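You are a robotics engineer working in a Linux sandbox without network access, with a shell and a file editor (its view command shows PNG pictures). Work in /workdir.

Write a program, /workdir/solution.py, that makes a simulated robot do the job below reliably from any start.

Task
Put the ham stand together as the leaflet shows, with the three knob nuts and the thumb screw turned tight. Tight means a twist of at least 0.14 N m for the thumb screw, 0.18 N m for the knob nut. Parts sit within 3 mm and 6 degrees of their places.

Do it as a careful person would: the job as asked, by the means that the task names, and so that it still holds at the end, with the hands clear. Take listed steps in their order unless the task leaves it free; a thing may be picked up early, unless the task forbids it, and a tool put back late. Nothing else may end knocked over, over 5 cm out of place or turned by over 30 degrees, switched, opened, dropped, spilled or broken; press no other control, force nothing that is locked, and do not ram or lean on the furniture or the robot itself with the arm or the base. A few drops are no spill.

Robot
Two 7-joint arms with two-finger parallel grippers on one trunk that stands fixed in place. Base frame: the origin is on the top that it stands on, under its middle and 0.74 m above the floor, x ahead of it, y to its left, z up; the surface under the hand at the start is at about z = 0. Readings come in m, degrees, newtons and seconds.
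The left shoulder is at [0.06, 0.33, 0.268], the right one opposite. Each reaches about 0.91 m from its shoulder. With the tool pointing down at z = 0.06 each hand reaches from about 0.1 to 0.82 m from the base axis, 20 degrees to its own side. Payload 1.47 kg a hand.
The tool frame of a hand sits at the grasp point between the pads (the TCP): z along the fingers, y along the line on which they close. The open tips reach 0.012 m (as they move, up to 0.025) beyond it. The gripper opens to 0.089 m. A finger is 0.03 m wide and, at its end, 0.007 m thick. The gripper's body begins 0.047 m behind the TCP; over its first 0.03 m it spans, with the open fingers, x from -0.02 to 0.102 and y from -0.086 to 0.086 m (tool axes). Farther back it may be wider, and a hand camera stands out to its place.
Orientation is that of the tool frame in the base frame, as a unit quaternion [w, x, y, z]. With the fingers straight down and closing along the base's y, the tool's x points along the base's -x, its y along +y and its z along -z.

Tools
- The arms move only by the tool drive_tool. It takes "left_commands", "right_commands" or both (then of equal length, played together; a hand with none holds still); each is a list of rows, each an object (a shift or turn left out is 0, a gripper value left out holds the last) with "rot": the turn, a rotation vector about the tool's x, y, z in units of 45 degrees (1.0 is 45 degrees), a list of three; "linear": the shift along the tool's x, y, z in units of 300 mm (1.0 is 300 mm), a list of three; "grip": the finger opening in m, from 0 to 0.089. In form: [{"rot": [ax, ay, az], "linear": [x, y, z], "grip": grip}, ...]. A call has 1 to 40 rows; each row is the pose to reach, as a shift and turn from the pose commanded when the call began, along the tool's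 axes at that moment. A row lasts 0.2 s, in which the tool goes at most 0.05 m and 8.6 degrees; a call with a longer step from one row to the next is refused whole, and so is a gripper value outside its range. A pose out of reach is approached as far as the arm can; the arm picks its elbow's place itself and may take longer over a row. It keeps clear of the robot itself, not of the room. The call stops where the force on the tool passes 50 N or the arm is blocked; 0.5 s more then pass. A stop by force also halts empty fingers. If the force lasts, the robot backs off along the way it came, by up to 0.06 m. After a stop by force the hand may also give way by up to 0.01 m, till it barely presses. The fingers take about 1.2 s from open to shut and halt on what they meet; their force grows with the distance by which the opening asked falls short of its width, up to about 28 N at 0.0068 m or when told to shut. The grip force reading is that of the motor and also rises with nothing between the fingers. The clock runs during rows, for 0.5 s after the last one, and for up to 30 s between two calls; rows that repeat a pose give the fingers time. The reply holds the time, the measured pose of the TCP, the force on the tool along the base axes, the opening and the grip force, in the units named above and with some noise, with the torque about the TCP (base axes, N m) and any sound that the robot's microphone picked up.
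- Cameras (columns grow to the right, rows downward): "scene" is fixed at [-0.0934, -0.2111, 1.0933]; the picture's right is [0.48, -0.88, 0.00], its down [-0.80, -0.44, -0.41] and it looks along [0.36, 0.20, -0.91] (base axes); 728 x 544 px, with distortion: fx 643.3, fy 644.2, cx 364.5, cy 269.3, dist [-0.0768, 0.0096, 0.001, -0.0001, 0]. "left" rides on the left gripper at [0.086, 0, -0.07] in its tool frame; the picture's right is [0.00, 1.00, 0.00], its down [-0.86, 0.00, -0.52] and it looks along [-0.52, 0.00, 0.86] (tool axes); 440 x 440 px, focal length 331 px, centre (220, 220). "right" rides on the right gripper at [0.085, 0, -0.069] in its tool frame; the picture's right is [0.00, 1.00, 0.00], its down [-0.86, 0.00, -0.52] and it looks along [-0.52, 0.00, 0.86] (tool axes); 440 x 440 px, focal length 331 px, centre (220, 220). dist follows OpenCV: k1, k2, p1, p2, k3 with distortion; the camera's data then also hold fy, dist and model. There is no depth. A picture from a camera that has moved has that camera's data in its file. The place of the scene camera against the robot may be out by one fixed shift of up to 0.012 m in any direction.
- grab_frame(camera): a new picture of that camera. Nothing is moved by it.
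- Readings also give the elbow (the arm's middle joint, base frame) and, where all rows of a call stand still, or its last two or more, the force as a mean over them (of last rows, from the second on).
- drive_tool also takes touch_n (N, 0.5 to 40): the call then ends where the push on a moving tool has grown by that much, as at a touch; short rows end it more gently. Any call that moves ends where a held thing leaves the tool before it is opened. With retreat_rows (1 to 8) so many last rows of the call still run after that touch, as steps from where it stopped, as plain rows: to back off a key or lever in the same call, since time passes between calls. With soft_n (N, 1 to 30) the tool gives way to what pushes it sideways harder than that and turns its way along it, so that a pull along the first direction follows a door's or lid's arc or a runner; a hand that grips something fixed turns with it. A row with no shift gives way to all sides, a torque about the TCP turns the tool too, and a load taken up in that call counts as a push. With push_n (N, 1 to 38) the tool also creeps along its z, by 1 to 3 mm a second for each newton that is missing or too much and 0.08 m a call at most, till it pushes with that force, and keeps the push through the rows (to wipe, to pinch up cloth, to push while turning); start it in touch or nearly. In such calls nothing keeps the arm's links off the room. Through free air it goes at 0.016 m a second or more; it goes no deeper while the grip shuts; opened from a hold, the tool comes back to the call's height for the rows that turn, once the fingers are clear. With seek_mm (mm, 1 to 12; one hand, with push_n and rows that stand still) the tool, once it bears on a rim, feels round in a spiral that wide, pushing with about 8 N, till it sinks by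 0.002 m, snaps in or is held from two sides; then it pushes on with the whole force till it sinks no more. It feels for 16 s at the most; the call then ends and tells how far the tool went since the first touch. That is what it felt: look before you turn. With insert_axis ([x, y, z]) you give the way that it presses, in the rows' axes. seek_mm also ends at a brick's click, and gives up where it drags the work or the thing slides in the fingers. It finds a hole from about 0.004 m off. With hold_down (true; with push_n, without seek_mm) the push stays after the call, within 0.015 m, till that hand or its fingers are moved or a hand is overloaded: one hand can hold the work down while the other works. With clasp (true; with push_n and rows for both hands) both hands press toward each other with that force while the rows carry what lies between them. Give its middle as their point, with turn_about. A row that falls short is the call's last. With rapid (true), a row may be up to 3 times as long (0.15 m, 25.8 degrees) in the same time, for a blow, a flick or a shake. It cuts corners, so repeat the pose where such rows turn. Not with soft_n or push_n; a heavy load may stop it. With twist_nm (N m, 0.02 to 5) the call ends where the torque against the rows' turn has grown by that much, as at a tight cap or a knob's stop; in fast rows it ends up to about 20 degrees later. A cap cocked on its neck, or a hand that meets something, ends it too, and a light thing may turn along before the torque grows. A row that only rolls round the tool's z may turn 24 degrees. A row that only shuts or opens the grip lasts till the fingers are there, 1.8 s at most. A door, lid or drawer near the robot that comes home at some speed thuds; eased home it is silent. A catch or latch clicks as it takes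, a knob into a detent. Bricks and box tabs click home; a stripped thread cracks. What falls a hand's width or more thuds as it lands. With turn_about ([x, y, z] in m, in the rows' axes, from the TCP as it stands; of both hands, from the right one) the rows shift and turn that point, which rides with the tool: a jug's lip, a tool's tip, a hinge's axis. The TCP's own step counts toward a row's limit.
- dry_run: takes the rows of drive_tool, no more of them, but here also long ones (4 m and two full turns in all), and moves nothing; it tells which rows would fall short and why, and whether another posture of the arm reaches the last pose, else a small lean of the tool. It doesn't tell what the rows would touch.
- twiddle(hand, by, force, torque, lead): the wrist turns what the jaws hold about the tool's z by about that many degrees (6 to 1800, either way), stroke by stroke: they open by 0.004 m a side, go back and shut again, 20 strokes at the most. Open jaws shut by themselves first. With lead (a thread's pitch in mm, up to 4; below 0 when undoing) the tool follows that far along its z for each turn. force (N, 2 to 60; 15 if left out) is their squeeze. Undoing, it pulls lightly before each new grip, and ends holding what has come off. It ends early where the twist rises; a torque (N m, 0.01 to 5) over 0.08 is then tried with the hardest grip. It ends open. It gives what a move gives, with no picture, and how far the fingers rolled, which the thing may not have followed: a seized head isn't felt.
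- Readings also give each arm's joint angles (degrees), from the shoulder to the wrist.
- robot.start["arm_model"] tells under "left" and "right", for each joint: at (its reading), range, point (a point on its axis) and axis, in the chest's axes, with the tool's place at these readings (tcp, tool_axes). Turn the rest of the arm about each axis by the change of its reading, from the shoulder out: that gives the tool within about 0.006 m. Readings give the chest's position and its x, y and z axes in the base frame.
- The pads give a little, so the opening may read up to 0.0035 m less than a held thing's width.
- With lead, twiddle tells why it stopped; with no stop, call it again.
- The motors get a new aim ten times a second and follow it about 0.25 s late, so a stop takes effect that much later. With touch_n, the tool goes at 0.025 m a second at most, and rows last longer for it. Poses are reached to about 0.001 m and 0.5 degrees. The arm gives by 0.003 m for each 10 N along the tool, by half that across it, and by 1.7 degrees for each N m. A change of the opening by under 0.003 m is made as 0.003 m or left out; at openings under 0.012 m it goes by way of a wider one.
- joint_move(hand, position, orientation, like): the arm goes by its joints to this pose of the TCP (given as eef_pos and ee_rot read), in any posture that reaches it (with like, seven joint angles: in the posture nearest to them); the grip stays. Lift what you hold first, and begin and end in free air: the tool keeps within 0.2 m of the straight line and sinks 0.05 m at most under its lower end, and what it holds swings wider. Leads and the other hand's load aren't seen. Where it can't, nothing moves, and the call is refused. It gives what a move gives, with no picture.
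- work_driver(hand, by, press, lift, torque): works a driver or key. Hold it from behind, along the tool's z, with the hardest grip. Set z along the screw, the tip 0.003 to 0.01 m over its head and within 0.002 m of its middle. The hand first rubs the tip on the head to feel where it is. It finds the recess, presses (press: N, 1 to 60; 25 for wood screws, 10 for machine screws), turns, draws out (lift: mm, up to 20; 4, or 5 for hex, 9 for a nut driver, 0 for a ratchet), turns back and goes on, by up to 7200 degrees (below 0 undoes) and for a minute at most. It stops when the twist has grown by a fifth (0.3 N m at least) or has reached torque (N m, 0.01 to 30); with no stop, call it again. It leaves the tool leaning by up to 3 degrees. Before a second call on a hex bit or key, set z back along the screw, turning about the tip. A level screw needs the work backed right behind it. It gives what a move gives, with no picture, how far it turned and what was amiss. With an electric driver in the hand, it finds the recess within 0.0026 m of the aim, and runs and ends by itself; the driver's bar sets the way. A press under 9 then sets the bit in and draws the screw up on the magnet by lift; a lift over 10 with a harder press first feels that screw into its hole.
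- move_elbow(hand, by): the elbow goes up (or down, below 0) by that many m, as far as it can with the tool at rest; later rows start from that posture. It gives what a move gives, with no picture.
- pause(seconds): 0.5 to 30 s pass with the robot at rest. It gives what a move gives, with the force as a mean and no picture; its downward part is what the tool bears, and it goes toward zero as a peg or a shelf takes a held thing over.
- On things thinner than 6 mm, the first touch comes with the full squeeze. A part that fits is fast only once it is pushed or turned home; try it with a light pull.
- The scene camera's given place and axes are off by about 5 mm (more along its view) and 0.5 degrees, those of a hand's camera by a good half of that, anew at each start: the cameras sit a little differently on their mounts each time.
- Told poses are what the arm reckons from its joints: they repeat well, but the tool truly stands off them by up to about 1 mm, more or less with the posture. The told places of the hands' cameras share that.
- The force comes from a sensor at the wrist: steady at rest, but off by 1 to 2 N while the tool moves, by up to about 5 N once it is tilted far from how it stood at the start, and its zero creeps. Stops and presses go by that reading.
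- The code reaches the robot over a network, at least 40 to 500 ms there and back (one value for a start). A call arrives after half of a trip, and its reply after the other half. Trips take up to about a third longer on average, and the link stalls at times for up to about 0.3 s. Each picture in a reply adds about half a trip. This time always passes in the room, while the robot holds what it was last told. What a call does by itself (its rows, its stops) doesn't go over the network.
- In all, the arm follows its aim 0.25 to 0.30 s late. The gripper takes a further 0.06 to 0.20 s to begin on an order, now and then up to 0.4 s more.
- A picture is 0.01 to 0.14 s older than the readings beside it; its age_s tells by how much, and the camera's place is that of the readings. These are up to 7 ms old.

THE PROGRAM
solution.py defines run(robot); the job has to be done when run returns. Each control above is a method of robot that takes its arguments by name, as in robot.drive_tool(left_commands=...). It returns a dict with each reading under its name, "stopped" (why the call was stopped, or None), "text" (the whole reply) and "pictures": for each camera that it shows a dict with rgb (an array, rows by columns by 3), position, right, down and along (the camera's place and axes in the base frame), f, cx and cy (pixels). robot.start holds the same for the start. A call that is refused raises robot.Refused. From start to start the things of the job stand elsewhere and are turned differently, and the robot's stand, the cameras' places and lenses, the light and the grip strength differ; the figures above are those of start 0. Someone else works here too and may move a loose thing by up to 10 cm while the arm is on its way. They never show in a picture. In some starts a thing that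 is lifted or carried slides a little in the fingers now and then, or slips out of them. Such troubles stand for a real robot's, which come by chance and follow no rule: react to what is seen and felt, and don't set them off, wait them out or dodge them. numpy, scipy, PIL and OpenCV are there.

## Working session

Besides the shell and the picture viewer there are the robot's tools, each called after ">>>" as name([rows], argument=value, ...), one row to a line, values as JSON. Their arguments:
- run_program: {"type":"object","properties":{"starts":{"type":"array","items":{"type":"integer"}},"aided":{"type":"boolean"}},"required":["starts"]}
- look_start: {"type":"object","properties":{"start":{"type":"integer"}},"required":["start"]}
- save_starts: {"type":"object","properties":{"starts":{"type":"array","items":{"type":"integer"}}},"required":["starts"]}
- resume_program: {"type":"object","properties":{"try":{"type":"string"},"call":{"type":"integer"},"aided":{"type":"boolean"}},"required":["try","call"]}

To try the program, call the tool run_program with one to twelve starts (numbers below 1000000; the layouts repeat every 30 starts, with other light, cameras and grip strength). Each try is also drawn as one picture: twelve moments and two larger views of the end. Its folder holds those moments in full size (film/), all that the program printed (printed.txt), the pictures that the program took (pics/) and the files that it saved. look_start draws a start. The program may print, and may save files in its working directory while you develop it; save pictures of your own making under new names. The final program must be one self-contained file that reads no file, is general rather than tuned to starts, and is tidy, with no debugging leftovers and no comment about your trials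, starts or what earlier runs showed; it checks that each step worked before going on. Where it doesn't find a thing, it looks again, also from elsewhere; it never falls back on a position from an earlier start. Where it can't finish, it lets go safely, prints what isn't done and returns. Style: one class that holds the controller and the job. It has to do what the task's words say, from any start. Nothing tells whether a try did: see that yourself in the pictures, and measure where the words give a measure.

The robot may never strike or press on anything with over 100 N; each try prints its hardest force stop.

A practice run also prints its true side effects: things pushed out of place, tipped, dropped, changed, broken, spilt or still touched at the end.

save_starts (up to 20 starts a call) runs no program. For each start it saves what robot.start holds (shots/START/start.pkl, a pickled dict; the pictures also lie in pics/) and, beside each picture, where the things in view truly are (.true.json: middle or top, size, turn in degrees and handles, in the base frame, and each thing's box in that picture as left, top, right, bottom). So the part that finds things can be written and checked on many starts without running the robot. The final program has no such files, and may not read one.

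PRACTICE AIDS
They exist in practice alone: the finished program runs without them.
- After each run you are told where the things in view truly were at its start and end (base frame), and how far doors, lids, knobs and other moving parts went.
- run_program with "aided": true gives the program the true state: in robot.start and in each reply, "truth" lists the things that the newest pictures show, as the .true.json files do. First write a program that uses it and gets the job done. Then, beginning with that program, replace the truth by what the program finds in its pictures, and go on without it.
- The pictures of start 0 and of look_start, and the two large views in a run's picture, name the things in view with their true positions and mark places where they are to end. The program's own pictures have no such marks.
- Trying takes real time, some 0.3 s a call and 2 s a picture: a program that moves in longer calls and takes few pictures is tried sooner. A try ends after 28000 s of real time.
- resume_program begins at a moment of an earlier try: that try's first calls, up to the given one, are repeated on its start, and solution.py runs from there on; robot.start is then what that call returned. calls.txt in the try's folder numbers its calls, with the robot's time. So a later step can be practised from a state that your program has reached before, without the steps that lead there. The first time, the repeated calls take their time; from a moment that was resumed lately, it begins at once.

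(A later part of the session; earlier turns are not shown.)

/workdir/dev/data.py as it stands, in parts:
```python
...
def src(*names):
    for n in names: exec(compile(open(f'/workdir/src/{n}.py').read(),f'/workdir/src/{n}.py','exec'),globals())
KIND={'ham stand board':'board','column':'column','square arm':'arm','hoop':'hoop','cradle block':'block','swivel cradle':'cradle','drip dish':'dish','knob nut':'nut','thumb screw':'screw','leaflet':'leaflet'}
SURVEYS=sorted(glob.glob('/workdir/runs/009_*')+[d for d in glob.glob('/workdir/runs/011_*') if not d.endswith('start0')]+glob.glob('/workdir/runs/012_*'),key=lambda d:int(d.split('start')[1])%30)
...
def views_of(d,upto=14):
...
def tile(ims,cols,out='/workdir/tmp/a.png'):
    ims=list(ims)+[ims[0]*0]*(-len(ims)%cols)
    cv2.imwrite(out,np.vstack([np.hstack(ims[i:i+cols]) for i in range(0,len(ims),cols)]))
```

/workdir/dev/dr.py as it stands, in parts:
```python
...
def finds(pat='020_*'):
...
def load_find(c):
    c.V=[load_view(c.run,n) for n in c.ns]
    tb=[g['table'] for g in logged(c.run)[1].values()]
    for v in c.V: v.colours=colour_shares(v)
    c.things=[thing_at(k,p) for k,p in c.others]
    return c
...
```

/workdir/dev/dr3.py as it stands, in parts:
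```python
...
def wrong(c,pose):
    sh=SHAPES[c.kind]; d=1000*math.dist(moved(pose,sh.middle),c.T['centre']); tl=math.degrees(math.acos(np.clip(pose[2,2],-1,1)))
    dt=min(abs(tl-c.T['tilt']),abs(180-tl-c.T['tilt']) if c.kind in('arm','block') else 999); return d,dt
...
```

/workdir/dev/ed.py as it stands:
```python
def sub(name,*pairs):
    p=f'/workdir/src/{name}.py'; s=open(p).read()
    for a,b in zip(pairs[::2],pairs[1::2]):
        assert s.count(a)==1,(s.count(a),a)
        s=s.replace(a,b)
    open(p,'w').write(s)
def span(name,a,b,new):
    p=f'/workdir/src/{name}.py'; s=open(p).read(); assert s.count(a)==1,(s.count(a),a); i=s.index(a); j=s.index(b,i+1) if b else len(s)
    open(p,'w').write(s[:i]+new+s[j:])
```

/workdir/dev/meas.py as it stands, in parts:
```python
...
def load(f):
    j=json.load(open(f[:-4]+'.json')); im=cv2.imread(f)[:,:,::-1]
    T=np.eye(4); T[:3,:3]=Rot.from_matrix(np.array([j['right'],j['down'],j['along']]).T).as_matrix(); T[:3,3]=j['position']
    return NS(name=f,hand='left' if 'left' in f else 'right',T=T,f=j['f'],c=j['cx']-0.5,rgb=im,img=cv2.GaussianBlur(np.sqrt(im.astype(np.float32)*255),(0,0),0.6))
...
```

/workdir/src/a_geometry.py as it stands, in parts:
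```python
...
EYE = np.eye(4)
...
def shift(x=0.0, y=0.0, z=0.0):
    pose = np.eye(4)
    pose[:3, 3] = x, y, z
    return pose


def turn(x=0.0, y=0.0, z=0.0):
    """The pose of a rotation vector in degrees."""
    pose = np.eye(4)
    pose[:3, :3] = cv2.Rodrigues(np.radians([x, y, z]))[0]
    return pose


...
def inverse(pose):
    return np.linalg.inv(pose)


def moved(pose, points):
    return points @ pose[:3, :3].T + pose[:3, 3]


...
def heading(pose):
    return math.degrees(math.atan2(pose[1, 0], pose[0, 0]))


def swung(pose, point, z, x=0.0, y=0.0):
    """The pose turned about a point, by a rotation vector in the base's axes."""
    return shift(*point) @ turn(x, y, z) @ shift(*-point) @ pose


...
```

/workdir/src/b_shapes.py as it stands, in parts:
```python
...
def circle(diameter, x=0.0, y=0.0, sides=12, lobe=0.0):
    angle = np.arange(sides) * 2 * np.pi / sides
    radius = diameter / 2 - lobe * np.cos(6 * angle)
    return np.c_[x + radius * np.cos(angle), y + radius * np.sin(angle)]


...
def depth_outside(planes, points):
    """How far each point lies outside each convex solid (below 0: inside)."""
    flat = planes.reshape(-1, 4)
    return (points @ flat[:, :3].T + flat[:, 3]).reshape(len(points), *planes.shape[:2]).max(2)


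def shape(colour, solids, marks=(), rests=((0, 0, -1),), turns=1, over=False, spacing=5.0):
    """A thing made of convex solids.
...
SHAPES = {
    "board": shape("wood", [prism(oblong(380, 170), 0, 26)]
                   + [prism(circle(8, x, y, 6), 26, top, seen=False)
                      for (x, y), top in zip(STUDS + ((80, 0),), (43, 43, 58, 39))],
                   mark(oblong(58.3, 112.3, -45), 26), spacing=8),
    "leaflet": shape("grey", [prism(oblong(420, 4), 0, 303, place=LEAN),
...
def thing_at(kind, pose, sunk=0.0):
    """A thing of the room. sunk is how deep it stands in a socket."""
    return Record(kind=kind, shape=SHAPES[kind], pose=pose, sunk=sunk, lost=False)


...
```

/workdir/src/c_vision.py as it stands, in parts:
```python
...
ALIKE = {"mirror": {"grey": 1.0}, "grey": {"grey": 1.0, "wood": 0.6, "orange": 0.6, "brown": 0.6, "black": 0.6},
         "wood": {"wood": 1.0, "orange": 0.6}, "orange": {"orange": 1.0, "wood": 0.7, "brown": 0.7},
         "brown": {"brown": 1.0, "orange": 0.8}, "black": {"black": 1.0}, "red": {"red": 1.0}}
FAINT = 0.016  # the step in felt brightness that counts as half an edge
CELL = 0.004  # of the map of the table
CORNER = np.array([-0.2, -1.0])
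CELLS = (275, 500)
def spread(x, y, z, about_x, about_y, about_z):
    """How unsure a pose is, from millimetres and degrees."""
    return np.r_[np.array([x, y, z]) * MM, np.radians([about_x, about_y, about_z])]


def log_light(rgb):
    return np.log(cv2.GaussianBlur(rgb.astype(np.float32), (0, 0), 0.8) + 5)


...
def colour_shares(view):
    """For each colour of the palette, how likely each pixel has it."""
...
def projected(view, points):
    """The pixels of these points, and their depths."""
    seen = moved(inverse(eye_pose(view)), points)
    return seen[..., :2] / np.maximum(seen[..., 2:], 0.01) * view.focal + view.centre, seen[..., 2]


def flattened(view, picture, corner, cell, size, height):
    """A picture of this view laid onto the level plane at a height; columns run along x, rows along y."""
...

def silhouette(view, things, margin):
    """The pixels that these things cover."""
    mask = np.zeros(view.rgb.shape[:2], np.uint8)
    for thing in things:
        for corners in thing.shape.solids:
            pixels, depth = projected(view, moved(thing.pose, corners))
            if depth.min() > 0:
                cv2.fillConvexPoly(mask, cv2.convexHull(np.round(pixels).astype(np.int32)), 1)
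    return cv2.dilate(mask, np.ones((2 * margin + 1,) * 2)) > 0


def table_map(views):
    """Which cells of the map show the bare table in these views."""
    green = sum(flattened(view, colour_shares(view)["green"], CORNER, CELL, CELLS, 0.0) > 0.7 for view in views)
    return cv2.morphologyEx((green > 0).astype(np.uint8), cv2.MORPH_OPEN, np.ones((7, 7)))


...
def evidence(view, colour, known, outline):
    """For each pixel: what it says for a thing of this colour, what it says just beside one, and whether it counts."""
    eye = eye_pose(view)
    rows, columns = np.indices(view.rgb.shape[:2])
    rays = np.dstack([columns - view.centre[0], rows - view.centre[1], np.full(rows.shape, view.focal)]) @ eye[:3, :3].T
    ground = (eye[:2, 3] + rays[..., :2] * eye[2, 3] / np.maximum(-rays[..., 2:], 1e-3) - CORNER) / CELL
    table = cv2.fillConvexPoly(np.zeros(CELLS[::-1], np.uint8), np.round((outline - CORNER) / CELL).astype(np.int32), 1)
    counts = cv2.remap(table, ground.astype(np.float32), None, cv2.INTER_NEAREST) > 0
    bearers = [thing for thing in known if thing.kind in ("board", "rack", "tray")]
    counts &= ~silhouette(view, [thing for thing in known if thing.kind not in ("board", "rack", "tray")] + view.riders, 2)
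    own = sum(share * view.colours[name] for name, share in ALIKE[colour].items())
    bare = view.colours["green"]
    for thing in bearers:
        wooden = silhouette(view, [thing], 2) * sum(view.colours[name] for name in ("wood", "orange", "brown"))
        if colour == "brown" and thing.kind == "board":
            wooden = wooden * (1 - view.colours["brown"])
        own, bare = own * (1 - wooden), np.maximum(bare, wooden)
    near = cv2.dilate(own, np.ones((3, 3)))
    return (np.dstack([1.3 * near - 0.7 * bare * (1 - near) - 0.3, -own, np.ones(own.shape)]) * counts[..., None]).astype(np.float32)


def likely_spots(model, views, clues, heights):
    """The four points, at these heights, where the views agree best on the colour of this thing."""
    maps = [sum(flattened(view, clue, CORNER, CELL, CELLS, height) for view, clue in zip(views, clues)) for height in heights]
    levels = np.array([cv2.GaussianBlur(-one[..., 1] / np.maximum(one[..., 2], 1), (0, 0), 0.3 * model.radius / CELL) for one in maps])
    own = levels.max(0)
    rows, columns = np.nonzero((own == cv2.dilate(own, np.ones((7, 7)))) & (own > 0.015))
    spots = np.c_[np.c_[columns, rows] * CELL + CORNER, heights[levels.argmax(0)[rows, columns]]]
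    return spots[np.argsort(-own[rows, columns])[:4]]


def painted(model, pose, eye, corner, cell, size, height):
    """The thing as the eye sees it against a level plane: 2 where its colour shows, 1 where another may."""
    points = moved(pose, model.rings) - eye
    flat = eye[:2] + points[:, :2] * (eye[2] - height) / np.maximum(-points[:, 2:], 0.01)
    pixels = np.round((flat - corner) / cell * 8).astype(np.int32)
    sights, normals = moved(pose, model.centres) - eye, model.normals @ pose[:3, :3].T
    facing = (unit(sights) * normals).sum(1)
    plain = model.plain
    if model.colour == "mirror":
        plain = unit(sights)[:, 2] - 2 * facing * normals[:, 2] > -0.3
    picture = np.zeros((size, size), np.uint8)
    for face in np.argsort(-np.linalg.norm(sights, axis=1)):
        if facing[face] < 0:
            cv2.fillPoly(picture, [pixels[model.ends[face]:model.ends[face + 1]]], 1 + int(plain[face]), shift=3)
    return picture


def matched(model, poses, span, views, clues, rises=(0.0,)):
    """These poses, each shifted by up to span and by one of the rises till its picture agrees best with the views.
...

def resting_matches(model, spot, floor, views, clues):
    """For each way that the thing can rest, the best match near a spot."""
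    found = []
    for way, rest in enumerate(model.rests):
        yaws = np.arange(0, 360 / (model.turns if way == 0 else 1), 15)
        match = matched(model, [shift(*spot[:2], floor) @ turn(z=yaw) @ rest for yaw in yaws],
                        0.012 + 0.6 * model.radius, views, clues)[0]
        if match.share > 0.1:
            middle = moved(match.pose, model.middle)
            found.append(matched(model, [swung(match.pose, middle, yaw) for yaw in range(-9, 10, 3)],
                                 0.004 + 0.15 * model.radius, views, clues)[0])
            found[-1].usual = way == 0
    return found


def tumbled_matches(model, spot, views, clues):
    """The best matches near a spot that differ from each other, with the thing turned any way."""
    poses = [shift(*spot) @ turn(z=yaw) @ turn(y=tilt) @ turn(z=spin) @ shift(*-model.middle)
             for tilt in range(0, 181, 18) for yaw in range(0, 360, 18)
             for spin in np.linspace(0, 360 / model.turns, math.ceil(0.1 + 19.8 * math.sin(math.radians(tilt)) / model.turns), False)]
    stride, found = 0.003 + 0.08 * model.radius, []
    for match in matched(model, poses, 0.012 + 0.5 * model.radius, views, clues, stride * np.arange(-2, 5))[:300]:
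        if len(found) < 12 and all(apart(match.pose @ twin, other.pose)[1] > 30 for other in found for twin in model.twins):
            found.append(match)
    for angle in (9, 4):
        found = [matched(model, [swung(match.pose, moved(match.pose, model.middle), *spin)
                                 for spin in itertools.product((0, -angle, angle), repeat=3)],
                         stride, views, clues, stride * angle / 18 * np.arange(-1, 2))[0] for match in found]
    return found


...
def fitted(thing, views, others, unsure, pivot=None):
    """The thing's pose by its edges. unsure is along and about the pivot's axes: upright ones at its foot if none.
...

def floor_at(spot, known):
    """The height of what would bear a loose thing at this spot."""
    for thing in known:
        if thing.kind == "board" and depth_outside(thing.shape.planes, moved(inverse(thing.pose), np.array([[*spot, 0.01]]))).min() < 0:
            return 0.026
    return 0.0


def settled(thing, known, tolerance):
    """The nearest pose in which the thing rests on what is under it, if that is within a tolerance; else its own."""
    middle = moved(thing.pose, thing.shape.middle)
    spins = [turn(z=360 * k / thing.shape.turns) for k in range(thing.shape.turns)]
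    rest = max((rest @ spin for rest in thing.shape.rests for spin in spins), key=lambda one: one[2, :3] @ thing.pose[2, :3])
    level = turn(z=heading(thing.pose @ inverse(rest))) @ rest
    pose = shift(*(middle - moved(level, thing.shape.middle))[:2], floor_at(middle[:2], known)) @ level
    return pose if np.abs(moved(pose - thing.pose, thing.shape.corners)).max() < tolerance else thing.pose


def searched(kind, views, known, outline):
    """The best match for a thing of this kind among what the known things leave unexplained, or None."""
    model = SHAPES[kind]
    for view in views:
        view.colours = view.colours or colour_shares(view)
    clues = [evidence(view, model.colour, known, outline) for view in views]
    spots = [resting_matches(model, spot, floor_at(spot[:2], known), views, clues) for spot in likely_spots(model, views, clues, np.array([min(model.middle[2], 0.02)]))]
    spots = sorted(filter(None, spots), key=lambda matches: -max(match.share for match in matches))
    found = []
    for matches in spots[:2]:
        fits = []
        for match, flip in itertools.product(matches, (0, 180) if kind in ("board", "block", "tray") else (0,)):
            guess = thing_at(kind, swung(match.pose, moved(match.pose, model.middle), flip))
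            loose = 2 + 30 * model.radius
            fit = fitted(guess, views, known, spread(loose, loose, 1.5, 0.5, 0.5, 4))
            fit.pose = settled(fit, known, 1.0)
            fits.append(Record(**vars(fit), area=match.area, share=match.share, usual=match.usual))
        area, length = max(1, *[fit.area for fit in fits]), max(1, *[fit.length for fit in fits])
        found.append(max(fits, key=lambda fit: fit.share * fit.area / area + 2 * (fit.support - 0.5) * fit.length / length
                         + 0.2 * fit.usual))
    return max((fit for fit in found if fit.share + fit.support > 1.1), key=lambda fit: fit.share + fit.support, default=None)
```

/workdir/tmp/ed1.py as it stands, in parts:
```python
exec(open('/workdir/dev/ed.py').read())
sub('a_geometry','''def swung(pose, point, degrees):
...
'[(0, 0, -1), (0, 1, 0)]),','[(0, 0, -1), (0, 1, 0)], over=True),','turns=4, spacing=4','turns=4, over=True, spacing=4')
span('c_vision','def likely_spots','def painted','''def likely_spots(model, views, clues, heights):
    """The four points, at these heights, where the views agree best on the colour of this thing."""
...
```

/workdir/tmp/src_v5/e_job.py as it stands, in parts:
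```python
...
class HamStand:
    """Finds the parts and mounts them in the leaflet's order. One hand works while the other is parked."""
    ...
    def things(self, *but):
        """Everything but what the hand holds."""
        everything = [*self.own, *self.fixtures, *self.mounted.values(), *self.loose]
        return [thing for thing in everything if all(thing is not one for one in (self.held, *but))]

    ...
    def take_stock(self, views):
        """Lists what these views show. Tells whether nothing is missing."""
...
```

View /workdir/tmp/a.png

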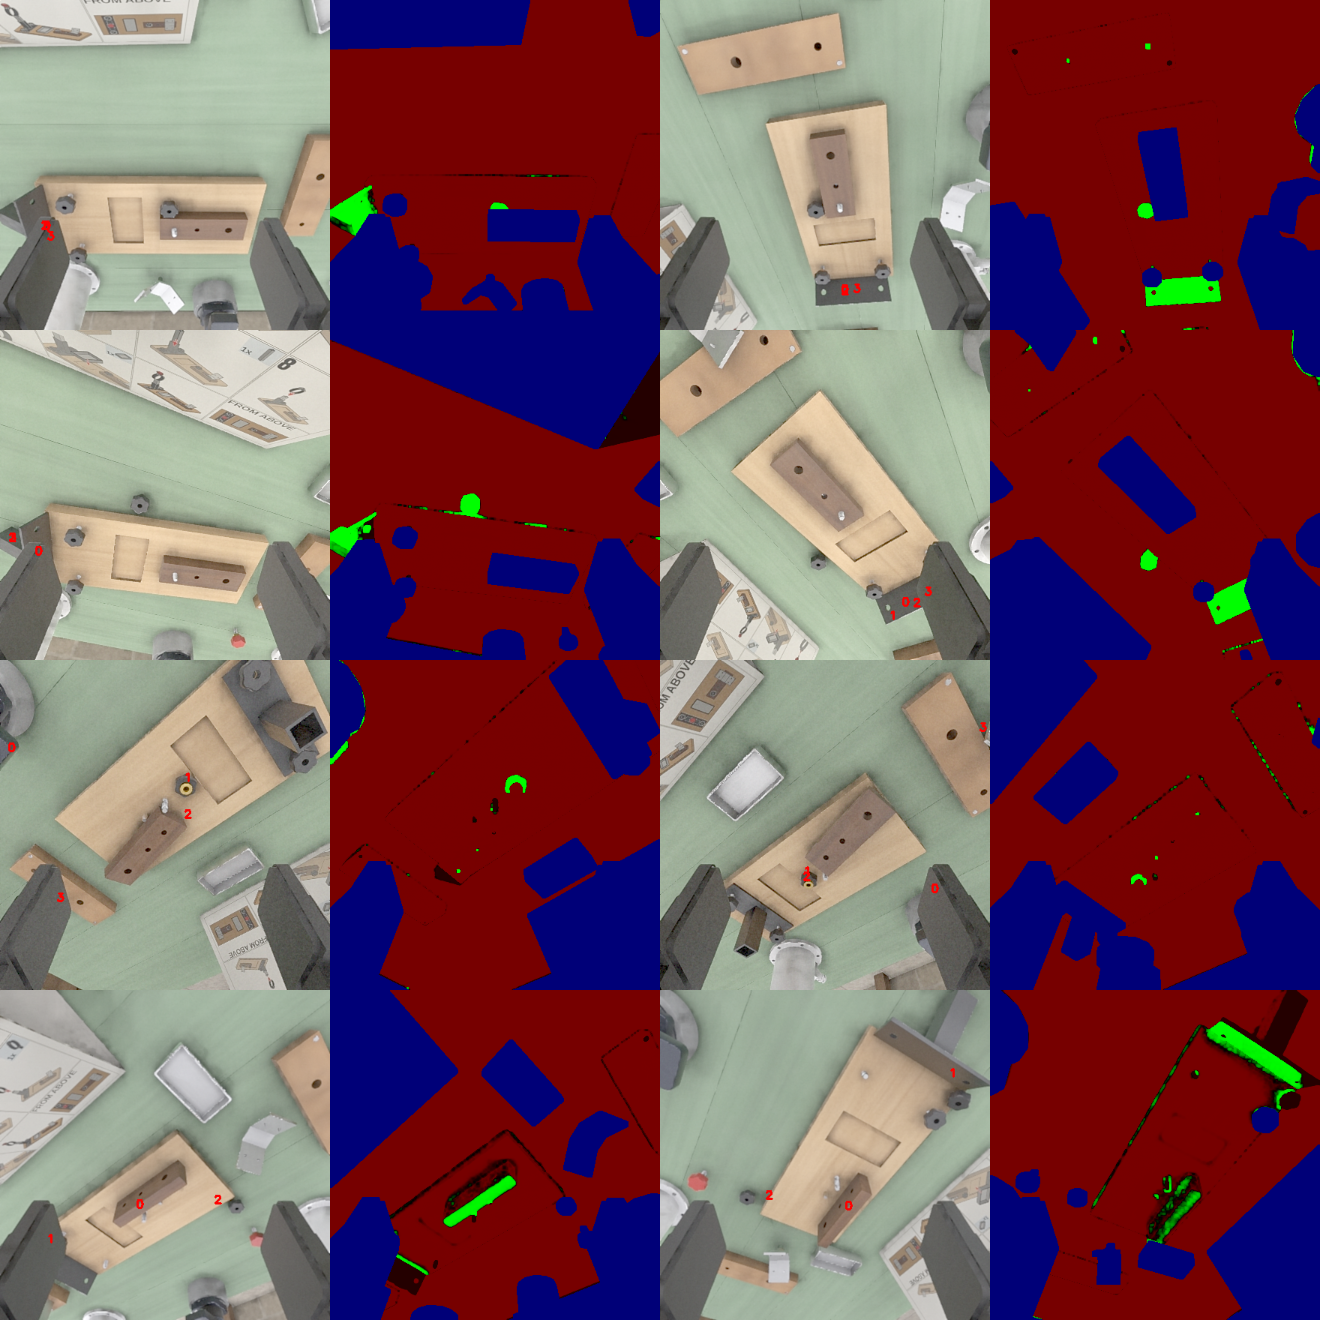

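```bash
cd /workdir; export OMP_NUM_THREADS=1 OPENBLAS_NUM_THREADS=1; cat > tmp/ed2.py <<'E'
exec(open('/workdir/dev/ed.py').read())
span('c_vision','def silhouette','def table_map','''def silhouette(view, solids, margin):
    """The pixels that these convex solids cover, each given by its corners."""
    mask = np.zeros(view.rgb.shape[:2], np.uint8)
    for corners in solids:
        pixels, depth = projected(view, corners)
        if depth.min() > 0:
            cv2.fillConvexPoly(mask, cv2.convexHull(np.round(pixels).astype(np.int32)), 1)
    return cv2.dilate(mask, np.ones((2 * margin + 1,) * 2)) > 0


''')
span('c_vision','    bearers = [thing for thing in known if thing.kind in','    near = cv2.dilate(own','''    colours = view.colours
    own, bare = sum(share * colours[name] for name, share in ALIKE[colour].items()), colours["green"]
    for thing in known + view.riders:
        solids = [moved(thing.pose, corners) for corners in thing.shape.solids]
        if thing.shape.colour not in BACKDROPS[colour]:
            counts &= ~silhouette(view, solids, 2)
            continue
        dull = colours["orange"] + colours["brown"] * (colour != "brown" or thing.shape.colour != "wood")
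        plain = silhouette(view, solids, 2) * (colours["wood"] + dull + colours["grey"] * (thing.shape.colour == "mirror"))
        if thing.shape.colour == "wood" and colour in ("black", "brown"):  # dark things take on the hue of a bright top
            tinged = silhouette(view, [solids[0][4:]], 0) * dull
            own, plain = np.maximum(own, tinged), plain - tinged
        own, bare = own * (1 - plain), np.maximum(bare, plain)
''')
sub('c_vision','''FAINT = 0.016''','''WOODS = ("wood", "orange", "brown")
BACKDROPS = {"mirror": WOODS, "grey": WOODS, "wood": ("orange",), "orange": WOODS[:2], "brown": WOODS[:2],
             "black": (*WOODS, "mirror"), "red": (*WOODS, "mirror", "black")}  # against which a colour stands out
FAINT = 0.016''')
span('c_vision','def likely_spots','def painted','''def likely_spots(model, views, clues, heights):
    """The four points, at these heights, where the views agree best on a patch of this thing's colour."""
    maps = [sum(flattened(view, clue, CORNER, CELL, CELLS, height) for view, clue in zip(views, clues)) for height in heights]
    storeys = np.array([cv2.GaussianBlur(-one[..., 1] / np.maximum(one[..., 2], 2), (0, 0), 0.3 * model.radius / CELL)
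                        for one in maps])
    own, spots = storeys.max(0), []
    peaks = own * (own == cv2.dilate(own, np.ones((7, 7))))
    while len(spots) < 4 and peaks.max() > 0.015:
        row, column = np.unravel_index(peaks.argmax(), peaks.shape)
        spots.append(np.r_[CORNER + (column * CELL, row * CELL), heights[storeys[:, row, column].argmax()]])
        cv2.circle(peaks, (int(column), int(row)), round((0.012 + 0.5 * model.radius) / CELL), 0, -1)
    return spots


''')
span('c_vision','def resting_matches','def tumbled_matches','''def resting_matches(model, spot, views, clues):
    """For each way that the thing can rest, the best match near a spot."""
    found = []
    for way, rest in enumerate(model.rests):
        yaws = np.arange(0, 360 / (model.turns if way == 0 else 1), 15)
        match = matched(model, [shift(*spot) @ turn(z=yaw) @ rest for yaw in yaws], 0.012 + 0.6 * model.radius, views, clues)[0]
        if match.share > 0.1:
            middle = moved(match.pose, model.middle)
            found.append(matched(model, [swung(match.pose, middle, yaw) for yaw in range(-9, 10, 3)],
                                 0.004 + 0.15 * model.radius, views, clues)[0].pose)
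    return found


''')
sub('c_vision','''np.arange(-1, 2))[0] for match in found]
    return found''','''np.arange(-1, 2))[0] for match in found]
    return [match.pose for match in found if match.share > 0]''')
span('c_vision','def floor_at',None,'''def floor_at(spot, known):
    """The point of the table, or of the board's top, that would bear a loose thing at this spot."""
    over = any(depth_outside(thing.shape.planes, moved(inverse(thing.pose), np.array([[*spot[:2], 0.01]]))).min() < 0
               for thing in known if thing.kind == "board")
    return np.r_[spot[:2], 0.026 * over]


def settled(thing, known, tolerance):
    """The nearest pose in which the thing rests on what is under it, if that is within a tolerance; else its own."""
    model = thing.shape
    pose = max((thing.pose @ twin for twin in model.twins), key=lambda one: round(one[2, 2]))
    rest = max((rest @ twin for rest in model.rests for twin in model.twins), key=lambda one: one[2, :3] @ pose[2, :3])
    level = turn(z=heading(pose @ inverse(rest))) @ rest
    level = shift(*floor_at(moved(pose, model.middle), known) - moved(level, model.middle) * (1, 1, 0)) @ level
    return level if np.abs(moved(level - pose, model.corners)).max() < tolerance else pose


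def best_fit(kind, resting, tumbled, views, clues, known):
    """The best fit from some poses that rest on a level and some that may not. Resting counts for it, upright more so."""
    model, fits = SHAPES[kind], []
    loose = 2 + 30 * model.radius
    for pose, flip in itertools.product(resting, (0, 180) if kind in ("board", "block", "tray") else (0,)):
        guess = thing_at(kind, swung(pose, moved(pose, model.middle), flip))
        fits.append(fitted(guess, views, known, spread(loose, loose, 1.5, 0.5, 0.5, 4)))
        fits[-1].pose, fits[-1].usual = settled(fits[-1], known, 1.0), 0.2 * (pose[2, 2] > 0.99)
    for pose in tumbled:
        fits.append(fitted(thing_at(kind, pose), views, known, spread(3, 3, 3, 4, 4, 4), shift(*moved(pose, model.middle))))
        fits[-1].pose, fits[-1].usual = settled(fits[-1], known, 0.002), -0.1
    for fit in fits:
        match = matched(model, [fit.pose], 0.004 + 0.03 * model.radius, views, clues)[0]
        fit.area, fit.share = match.area, match.share
    area, length = max(fit.area for fit in fits), max(1, *[fit.length for fit in fits])
    return max(fits, key=lambda fit: fit.share * fit.area / area + 2 * (fit.support - 0.5) * fit.length / length + fit.usual)


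def searched(kind, views, known, outline, guesses=None):
    """The best match for a thing of this kind among what the known things leave unexplained, or None.

    Given a list of guesses at its pose, even an empty one, the thing may also lie tilted or on top of others.
    """
    model, fallen = SHAPES[kind], guesses is not None
    for view in views:
        view.colours = view.colours or colour_shares(view)
    clues = [evidence(view, model.colour, known, outline) for view in views]
    heights = min(model.middle[2], 0.02) + np.array([0, 0.025, 0.05] if fallen else [0])
    groups = [(resting_matches(model, floor_at(spot, known), views, clues), tumbled_matches(model, spot, views, clues) if fallen else [])
              for spot in likely_spots(model, views, clues, heights)]
    fits = [best_fit(kind, *group, views, clues, known) for group in groups + [([], guesses or [])] if any(map(len, group))]
    searched.fits = fits
    return max((fit for fit in fits if fit.share + fit.support > 1.1), key=lambda fit: fit.share + fit.support, default=None)
''')
E
python3 tmp/ed2.py; cat > dev/dr5.py <<'E'
exec(open("/workdir/dev/dr3.py").read().split("\nif __name__")[0])
C=finds(sys.argv[2] if len(sys.argv)>2 else '020_*')
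for j in eval(sys.argv[1]):
    if j>=len(C): break
    c=C[j]
    if c.kind=='board': continue
    load_find(c); t0=time.time()
    r=searched(c.kind,c.V,c.things,c.outline,[]); F=searched.fits; out=[]
    W=[wrong(c,f.pose) if c.T else (999,0) for f in F]
    good=[f for f,w in zip(F,W) if w[0]<3.5 and w[1]<5]; bad=[(f,w) for f,w in zip(F,W) if not(w[0]<3.5 and w[1]<5)]
    d=lambda f:'s%.2f sh%.2f L%.0f'%(f.support,f.share,f.length); key=lambda f:f.support+.5*f.share
    b=max(bad,key=lambda p:key(p[0]),default=None)
    print(j,c.kind,c.T and c.T['tilt'],len(c.V),'%.0fs'%(time.time()-t0),'OK ' if any(r is g for g in good) else 'none' if r is None else 'BAD',d(max(good,key=key)) if good else '-','|',b and d(b[0])+' d%.0f t%.0f'%b[1],flush=True)
E
(timeout 560 python3 dev/dr5.py "range(0,71,2)" > tmp/o0.txt 2>&1 & timeout 560 python3 dev/dr5.py "range(1,71,2)" > tmp/o1.txt 2>&1; wait); sort -n tmp/o0.txt tmp/o1.txt
```

```text
0 nut 180 2 5s OK  s0.86 sh0.81 L325 | s0.59 sh0.55 L129 d93 t119
1 column 116 3 7s OK  s0.86 sh0.72 L1362 | s0.80 sh0.04 L149 d482 t30
2 block 0 2 8s OK  s0.88 sh0.87 L714 | s0.57 sh0.31 L150 d398 t30
3 block 180 2 9s OK  s0.88 sh0.84 L813 | s0.35 sh0.46 L502 d299 t33
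4 nut 0 2 6s OK  s0.79 sh0.71 L311 | s0.33 sh0.56 L256 d288 t0
5 cradle 115 3 9s OK  s0.81 sh0.63 L971 | s0.64 sh0.09 L225 d513 t59
6 column 0 2 5s OK  s0.91 sh0.65 L1112 | s0.00 sh0.00 L0 d461 t82
7 nut None 2 4s BAD - | s0.88 sh0.69 L287 d999 t0
8 block None 3 6s BAD - | s0.89 sh0.83 L1169 d999 t0
9 arm 74 3 6s OK  s0.78 sh0.95 L712 | s0.70 sh0.36 L238 d351 t36
10 dish 0 2 6s OK  s0.90 sh0.97 L781 | s0.88 sh0.07 L85 d330 t143
11 dish 0 2 6s OK  s0.86 sh0.98 L975 | s0.87 sh0.15 L98 d359 t143
12 column 13 3 7s OK  s0.82 sh0.76 L1669 | s0.66 sh0.00 L28 d372 t111
13 block 0 3 10s OK  s0.93 sh0.81 L1261 | s0.38 sh0.05 L296 d383 t70
14 dish 0 2 6s OK  s0.85 sh0.98 L684 | s0.88 sh0.33 L248 d422 t148
15 column 0 2 5s OK  s0.79 sh0.80 L1237 | s0.59 sh0.58 L586 d266 t150
16 block 0 2 6s OK  s0.87 sh0.80 L880 | s0.84 sh0.12 L169 d215 t1
17 nut None 2 5s BAD - | s0.88 sh0.81 L300 d999 t0
18 arm 90 2 5s OK  s0.87 sh0.98 L466 | s0.71 sh0.13 L141 d416 t10
19 nut 0 2 5s OK  s0.87 sh0.91 L128 | s0.77 sh0.87 L134 d17 t111
20 block 16 3 8s OK  s0.92 sh0.82 L1174 | s0.60 sh0.00 L93 d349 t69
21 nut 180 2 5s OK  s0.87 sh0.43 L200 | s0.53 sh0.43 L190 d334 t102
22 arm 90 2 5s OK  s0.82 sh0.97 L571 | s0.61 sh0.26 L220 d399 t27
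28 arm 90 2 5s OK  s0.86 sh0.97 L591 | s0.84 sh0.15 L48 d307 t10
29 nut 0 2 5s OK  s0.73 sh0.88 L314 | s0.70 sh0.49 L105 d79 t77
30 block 16 2 4s OK  s0.86 sh0.74 L888 | None
31 cradle 13 3 5s OK  s0.80 sh0.98 L942 | None
32 hoop 19 3 11s OK  s0.79 sh0.51 L1209 | s0.51 sh0.20 L760 d62 t129
33 dish 0 2 6s OK  s0.82 sh0.97 L819 | s0.53 sh0.52 L344 d281 t122
34 dish 0 2 6s OK  s0.82 sh0.97 L885 | s0.55 sh0.26 L389 d361 t0
35 column 116 3 7s OK  s0.81 sh0.64 L1586 | s0.81 sh0.05 L175 d357 t37
36 nut 38 3 7s BAD - | s0.60 sh0.65 L507 d3 t38
37 block 90 3 8s OK  s0.93 sh0.73 L1152 | s0.59 sh0.38 L506 d275 t56
38 dish 0 2 6s OK  s0.87 sh0.96 L904 | s0.52 sh0.38 L121 d650 t0
39 column 0 2 5s OK  s0.85 sh0.63 L845 | s0.64 sh0.05 L163 d353 t139
40 nut 0 2 4s OK  s0.73 sh0.86 L309 | s0.49 sh-0.00 L326 d14 t180
41 nut 0 2 4s OK  s0.75 sh0.93 L362 | s0.43 sh0.75 L295 d9 t90
42 block 0 3 7s OK  s0.91 sh0.86 L1054 | s0.81 sh0.00 L19 d337 t62
43 arm 90 2 5s OK  s0.84 sh0.94 L631 | s0.56 sh0.71 L472 d170 t42
44 hoop 90 2 9s OK  s0.84 sh0.77 L904 | s0.31 sh0.84 L413 d420 t68
51 hoop 90 2 8s OK  s0.75 sh0.66 L873 | s0.86 sh0.34 L28 d450 t22
52 dish 0 2 6s OK  s0.84 sh0.97 L928 | s0.85 sh0.22 L135 d388 t155
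53 dish 0 2 6s OK  s0.85 sh0.99 L859 | s0.85 sh0.20 L135 d413 t21
54 nut None 3 6s BAD - | s0.81 sh0.49 L416 d999 t0
55 nut None 3 5s BAD - | s0.71 sh0.40 L137 d999 t0
56 cradle None 2 6s BAD - | s0.84 sh0.94 L564 d999 t0
57 cradle None 2 6s BAD - | s0.84 sh0.92 L621 d999 t0
58 arm None 3 4s none - | s0.31 sh-0.06 L758 d999 t0
59 block 0 2 6s OK  s0.91 sh0.86 L743 | s0.44 sh0.03 L793 d304 t14
60 column 116 3 5s OK  s0.88 sh0.69 L1422 | None
61 nut 0 2 5s none - | s0.30 sh0.58 L164 d139 t0
62 block 0 2 7s OK  s0.87 sh0.84 L710 | s0.49 sh0.29 L240 d285 t32
63 nut 0 2 5s OK  s0.80 sh0.85 L330 | s0.51 sh0.50 L77 d164 t0
64 cradle 0 3 10s OK  s0.83 sh0.97 L1030 | s0.63 sh0.27 L198 d281 t125
65 dish 0 2 6s OK  s0.81 sh0.98 L861 | s0.57 sh0.43 L576 d263 t119
66 dish 0 2 6s OK  s0.93 sh0.97 L782 | s0.47 sh0.77 L355 d318 t0
67 block 15 3 6s OK  s0.89 sh0.76 L1213 | s0.65 sh0.03 L515 d244 t30
68 nut 180 2 5s none - | s0.46 sh0.52 L381 d67 t180
69 arm 90 2 5s OK  s0.88 sh0.99 L537 | s0.87 sh0.32 L15 d471 t32
70 hoop 94 3 13s OK  s0.81 sh0.43 L1453 | s0.52 sh0.37 L963 d33 t4
```

```bash
cd /workdir; export OMP_NUM_THREADS=1 OPENBLAS_NUM_THREADS=1; cat > dev/sv.py <<'E'
# survey regression
exec(open('/workdir/dev/data.py').read()); src('a_geometry','b_shapes','c_vision','d_arms','e_job')
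_s=searched; LOG=[]
def searched(kind,*a,**k):
    r=_s(kind,*a,**k); LOG.append((kind,r and r.pose,[(f.support,f.share,f.length,moved(f.pose,f.shape.middle)) for f in getattr(searched,'fits',[])])); return r
for j in eval(sys.argv[1]):
    d=SURVEYS[j]; n=int(d.split('start')[1]); V,cams,T=views_of(d); t0=time.time(); LOG.clear()
    job=HamStand(Record(start=pickle.load(open(f'/workdir/shots/{n%30}/start.pkl','rb')))); job.cameras=cams
    for c in cams.values(): c.error=EYE
    for v in V: v.colours=None
    ok=job.take_stock(V); bad=[]; worst=0
    for t in job.things()[3:]:
        TT=[x for x in T if KIND.get(x['name'])==t.kind]
        if not TT or t.kind=='leaflet': continue
        c=moved(t.pose,t.shape.middle); x=min(TT,key=lambda x:math.dist(x['centre'],c)); e=1000*math.dist(x['centre'],c); tl=math.degrees(math.acos(np.clip(t.pose[2,2],-1,1))); m=360/t.shape.turns
        dy=(heading(t.pose)-x['yaw']+m/2)%m-m/2 if tl<1 else 0; worst=max(worst,e)
        if e>3.5 or abs(tl-x['tilt'])>5 or abs(dy)>4+6*(t.kind in('nut','screw')): bad.append(f"{t.kind} e{e:.0f} tilt{tl:.0f}/{x['tilt']} yaw{dy:.0f}")
    print(n%30,ok,'%.0fs'%(time.time()-t0),'%.1f'%worst,len(job.loose),*bad,flush=True)
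    pickle.dump((LOG,T),open(f'/workdir/tmp/svlog{j}.pkl','wb'))
E
(timeout 570 python3 dev/sv.py "range(0,len(SURVEYS),2)" > tmp/o0.txt 2>&1 & timeout 570 python3 dev/sv.py "range(1,len(SURVEYS),2)" > tmp/o1.txt 2>&1; wait); sort -n tmp/o0.txt tmp/o1.txt | tr '\n' ';'
```

```text
0 True 10s 2.3 10;1 True 10s 2.8 10;2 True 10s 1.6 10;3 True 10s 1.6 10;4 True 10s 1.2 10;5 True 9s 1.6 10;6 True 10s 1.7 10;7 True 10s 1.6 10;8 True 10s 1.5 10;10 True 11s 1.8 10;11 False 10s 1.5 9;12 True 11s 1.5 10;13 True 10s 1.1 10;14 True 10s 1.4 10;15 True 10s 1.5 10;16 True 9s 1.6 10;18 True 9s 2.1 10;20 True 10s 1.8 10;22 True 10s 1.5 10;23 True 10s 1.2 10;24 True 10s 2.4 10;25 True 10s 1.0 10;26 True 9s 1.0 10;27 True 10s 1.4 10;28 True 10s 1.6 10;28 True 10s 4.5 10 arm e5 tilt0/0 yaw-0;29 True 10s 1.6 10;
```

```bash
cd /workdir; export OMP_NUM_THREADS=1 OPENBLAS_NUM_THREADS=1; cat > dev/sv2.py <<'E'
exec(open('/workdir/dev/data.py').read()); import numpy as np,math,collections
G=collections.defaultdict(list);B=collections.defaultdict(list)
for j in range(len(SURVEYS)):
    LOG,T=pickle.load(open(f'/workdir/tmp/svlog{j}.pkl','rb')); n=int(SURVEYS[j].split('start')[1])%30
    for kind,pose,F in LOG:
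        TT=[x['centre'] for x in T if KIND.get(x['name'])==kind]
        if pose is None: print('none',n,kind,[np.round(f[:3],2).tolist()+np.round(f[3]*1000).tolist() for f in F],TT)
        for k,(s,sh,L,c) in enumerate(sorted(F,key=lambda f:-f[0]-f[1])):
            good=(min(math.dist(c,x) for x in TT)<.03) if TT else k==0
            (G if good else B)[kind].append((round(s,2),round(sh,2),int(L),n))
m=lambda r:2*(r[0]*r[2]+40)/(r[2]+100)+r[1]
for k in G: print(k,'true',sorted(G[k],key=m)[:3],'false',sorted(B[k],key=m)[-2:])
E
python3 dev/sv2.py | sed 's/np.float[0-9]*//g; s/[()]//g; s/, / /g'
```

```text
none 11 screw [[0.74 0.14 284.55 331.0 -452.0 19.0]] [[0.33 -0.453 0.019]]
board true [0.54 0.92 3869 28 0.56 0.89 4260 10 0.61 0.91 4336 0] false [0.52 0.08 784 6 0.43 0.24 3669 28]
leaflet true [0.7 0.71 1901 10 0.71 0.71 1901 10 0.68 0.87 3616 28] false [0.28 0.32 1379 1 0.37 0.44 1583 25]
tray true [0.55 0.75 1907 15 0.67 0.53 1571 10 0.66 0.73 2063 25] false [0.67 0.53 1571 10 0.7 0.85 1580 24]
rack true [0.59 0.58 1596 1 0.6 0.58 915 26 0.63 0.57 925 15] false [0.76 0.58 736 5 0.78 0.61 750 18]
column true [0.78 0.82 995 3 0.84 0.73 1086 25 0.83 0.8 937 26] false [0.44 0.04 726 27]
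block true [0.76 0.92 1382 18 0.82 0.88 1666 24 0.89 0.87 515 1] false [0.34 0.15 671 23 0.42 0.11 451 1]
dish true [0.68 0.96 1414 24 0.76 0.97 1793 10 0.78 0.97 1134 28] false [0.74 0.46 519 12 0.74 0.76 755 12]
cradle true [0.78 0.81 827 2 0.86 0.96 193 1 0.86 0.82 650 24] false [0.61 0.37 533 12 0.5 0.56 608 12]
screw true [0.74 0.14 284 11 0.78 0.5 282 13 0.76 0.52 349 5] false []
nut true [0.76 0.95 301 5 0.76 0.95 301 5 0.76 0.95 301 5] false [0.54 0.36 381 12 0.54 0.36 381 12]
```

```bash
cd /workdir; export OMP_NUM_THREADS=1 OPENBLAS_NUM_THREADS=1; cat > tmp/q.py <<'E'
exec(open('/workdir/dev/data.py').read()); src('a_geometry','b_shapes','c_vision','d_arms','e_job')
ims=[]
for n0 in (11,13):
    d=[d for d in SURVEYS if int(d.split('start')[1])%30==n0][0]; V,cams,T=views_of(d)
    job=HamStand(Record(start=pickle.load(open(f'/workdir/shots/{n0}/start.pkl','rb')))); job.cameras=cams
    job.take_stock(V); x=np.array([t['centre'] for t in T if t['name']=='thumb screw'][0]); K=[t for t in job.things() if t.kind!='screw']
    for v in V:
        p=projected(v,x)[0].astype(int)
        if (p>30).all() and (p<410).all():
            cl=evidence(v,'red',K,job.outline); e=np.dstack([(1-cl[...,2])*120,np.clip(cl[...,0],0,1)*255,np.clip(-cl[...,0],0,1)*120]).astype(np.uint8)
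            ims+=[cv2.resize(i[p[1]-30:p[1]+30,p[0]-30:p[0]+30],(150,150)) for i in (v.rgb[...,::-1],e)]
            l=(log_light(v.rgb)-v.camera.table)[p[1]-3:p[1]+4,p[0]-3:p[0]+4].mean((0,1)); print(n0,np.round([l[0]-l[1],l[2]-l[1],l.mean()],2))
tile(ims,6)
E
python3 tmp/q.py
```

```text
11 [ 0.2   0.2  -1.07]
11 [ 0.22  0.19 -0.83]
11 [ 1.29  0.22 -0.24]
11 [ 1.22  0.19 -0.29]
13 [ 1.24  0.22 -0.43]
13 [ 0.23  0.21 -1.  ]
13 [ 0.22  0.21 -0.97]
13 [ 1.24  0.21 -0.37]
```

View /workdir/tmp/a.png

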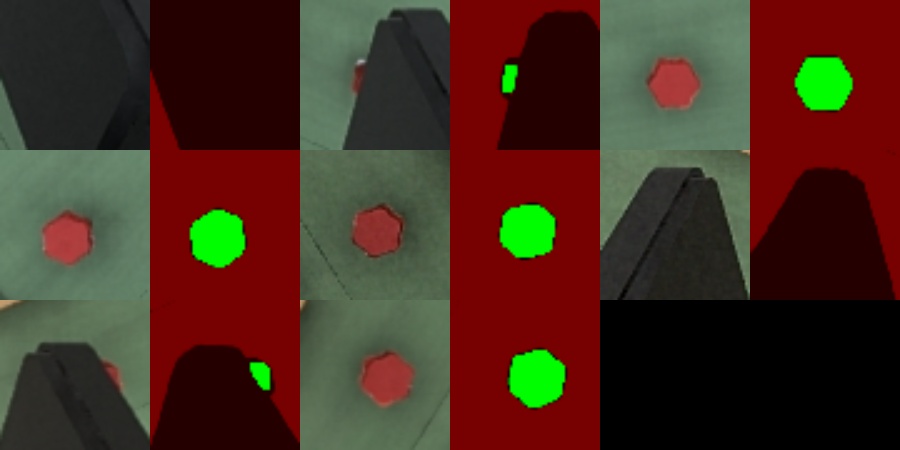

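```bash
cd /workdir; export OMP_NUM_THREADS=1 OPENBLAS_NUM_THREADS=1; cat > tmp/ed3.py <<'E'
exec(open('/workdir/dev/ed.py').read())
span('c_vision','WOODS = ','FAINT =','''STANDS_OUT = {"mirror": ("wood", "orange", "brown"), "brown": ("wood", "orange"), "orange": ("wood", "orange"),
              "black": ("wood", "orange", "brown", "mirror"), "red": ("wood", "orange", "brown", "mirror", "black")}
''')
span('c_vision','    for thing in known + view.riders:','    near = cv2.dilate(own','''    for thing in known + view.riders:
        solids, backdrop = [moved(thing.pose, corners) for corners in thing.shape.solids], thing.shape.colour
        if backdrop not in STANDS_OUT.get(colour, ("wood",)):
            counts &= ~silhouette(view, solids, 2)
        elif backdrop in ("mirror", "black"):
            counts &= ~silhouette(view, solids, 2) | (own > 0.5)
        else:
            dull = colours["orange"] + colours["brown"] * (colour != "brown" or backdrop != "wood")
            wooden = silhouette(view, solids, 2) * (colours["wood"] + dull)
            if backdrop == "wood" and colour in ("black", "brown"):  # dark things take on the hue of its bright top
                tinged = silhouette(view, [solids[0][4:]], 0) * dull
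                own, wooden = np.maximum(own, tinged), wooden - tinged
            own, bare = own * (1 - wooden), np.maximum(bare, wooden)
''')
span('c_vision','def best_fit','def searched','''def best_fit(kind, resting, tumbled, views, clues, known):
    """The best fit from some poses that rest on a level and some that may not, with a merit of up to 3."""
    model, fits = SHAPES[kind], []
    loose = 2 + 30 * model.radius
    for pose, flip in itertools.product(resting, (0, 180) if kind in ("board", "block", "tray") else (0,)):
        guess = thing_at(kind, swung(pose, moved(pose, model.middle), flip))
        fits.append(fitted(guess, views, known, spread(loose, loose, 1.5, 0.5, 0.5, 4)))
        fits[-1].pose = settled(fits[-1], known, 1.0)
        fits[-1].bonus = 0.08 if tumbled else 0.2 * (pose[2, 2] > 0.99)
    for pose in tumbled:
        fits.append(fitted(thing_at(kind, pose), views, known, spread(3, 3, 3, 4, 4, 4), shift(*moved(pose, model.middle))))
        fits[-1].pose, fits[-1].bonus = settled(fits[-1], known, 0.002), 0.0
    for fit in fits:
        match = matched(model, [fit.pose], 0.004 + 0.03 * model.radius, views, clues)[0]
        fit.area, fit.share = match.area, match.share
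        fit.merit = fit.share + 2 * (fit.support * fit.length + 40) / (fit.length + 100)
    area, length = max(fit.area for fit in fits), max(1, *[fit.length for fit in fits])
    return max(fits, key=lambda fit: fit.share * fit.area / area + 2 * (fit.support - 0.5) * fit.length / length + fit.bonus)


''')
sub('c_vision','if fit.share + fit.support > 1.1), key=lambda fit: fit.share + fit.support,','if fit.merit > 1.65), key=lambda fit: fit.merit,')
E
python3 tmp/ed3.py; (timeout 570 python3 dev/sv.py "range(0,len(SURVEYS),2)" > tmp/o0.txt 2>&1 & timeout 570 python3 dev/sv.py "range(1,len(SURVEYS),2)" > tmp/o1.txt 2>&1; wait); sort -n tmp/o0.txt tmp/o1.txt | tr '\n' ';'; (timeout 560 python3 dev/dr5.py "range(0,71,2)" > tmp/o0.txt 2>&1 & timeout 560 python3 dev/dr5.py "range(1,71,2)" > tmp/o1.txt 2>&1; wait); sort -n tmp/o0.txt tmp/o1.txt | grep -v " OK "
```

```text
0 True 11s 2.3 10;1 True 9s 2.8 10;2 True 10s 1.6 10;3 True 10s 1.6 10;4 True 10s 1.2 10;5 True 9s 1.6 10;6 True 10s 1.7 10;7 True 10s 1.6 10;8 True 10s 1.5 10;10 True 10s 1.8 10;11 True 10s 1.5 10;12 True 11s 1.5 10;13 True 9s 1.1 10;14 True 10s 1.3 10;15 True 9s 1.4 10;16 True 9s 1.6 10;18 True 9s 2.1 10;20 True 9s 1.8 10;22 True 10s 1.5 10;23 True 10s 1.2 10;24 True 10s 2.4 10;25 True 10s 1.0 10;26 True 9s 1.0 10;27 True 10s 1.4 10;28 True 10s 1.6 10;28 True 10s 4.5 10 arm e5 tilt0/0 yaw-0;29 True 9s 1.6 10;7 nut None 2 4s BAD - | s0.88 sh0.69 L287 d999 t0
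8 block None 3 5s BAD - | s0.89 sh0.83 L1169 d999 t0
17 nut None 2 4s BAD - | s0.88 sh0.81 L300 d999 t0
36 nut 38 3 7s BAD - | s0.70 sh0.66 L489 d1 t9
54 nut None 3 6s BAD - | s0.81 sh0.49 L416 d999 t0
55 nut None 3 5s BAD - | s0.78 sh0.65 L45 d999 t0
56 cradle None 2 6s BAD - | s0.84 sh0.94 L564 d999 t0
57 cradle None 2 6s BAD - | s0.84 sh0.92 L621 d999 t0
58 arm None 3 4s none - | s0.31 sh-0.06 L758 d999 t0
61 nut 0 2 5s none - | s0.37 sh0.59 L312 d80 t50
68 nut 180 2 5s none - | s0.53 sh0.61 L244 d190 t155
```

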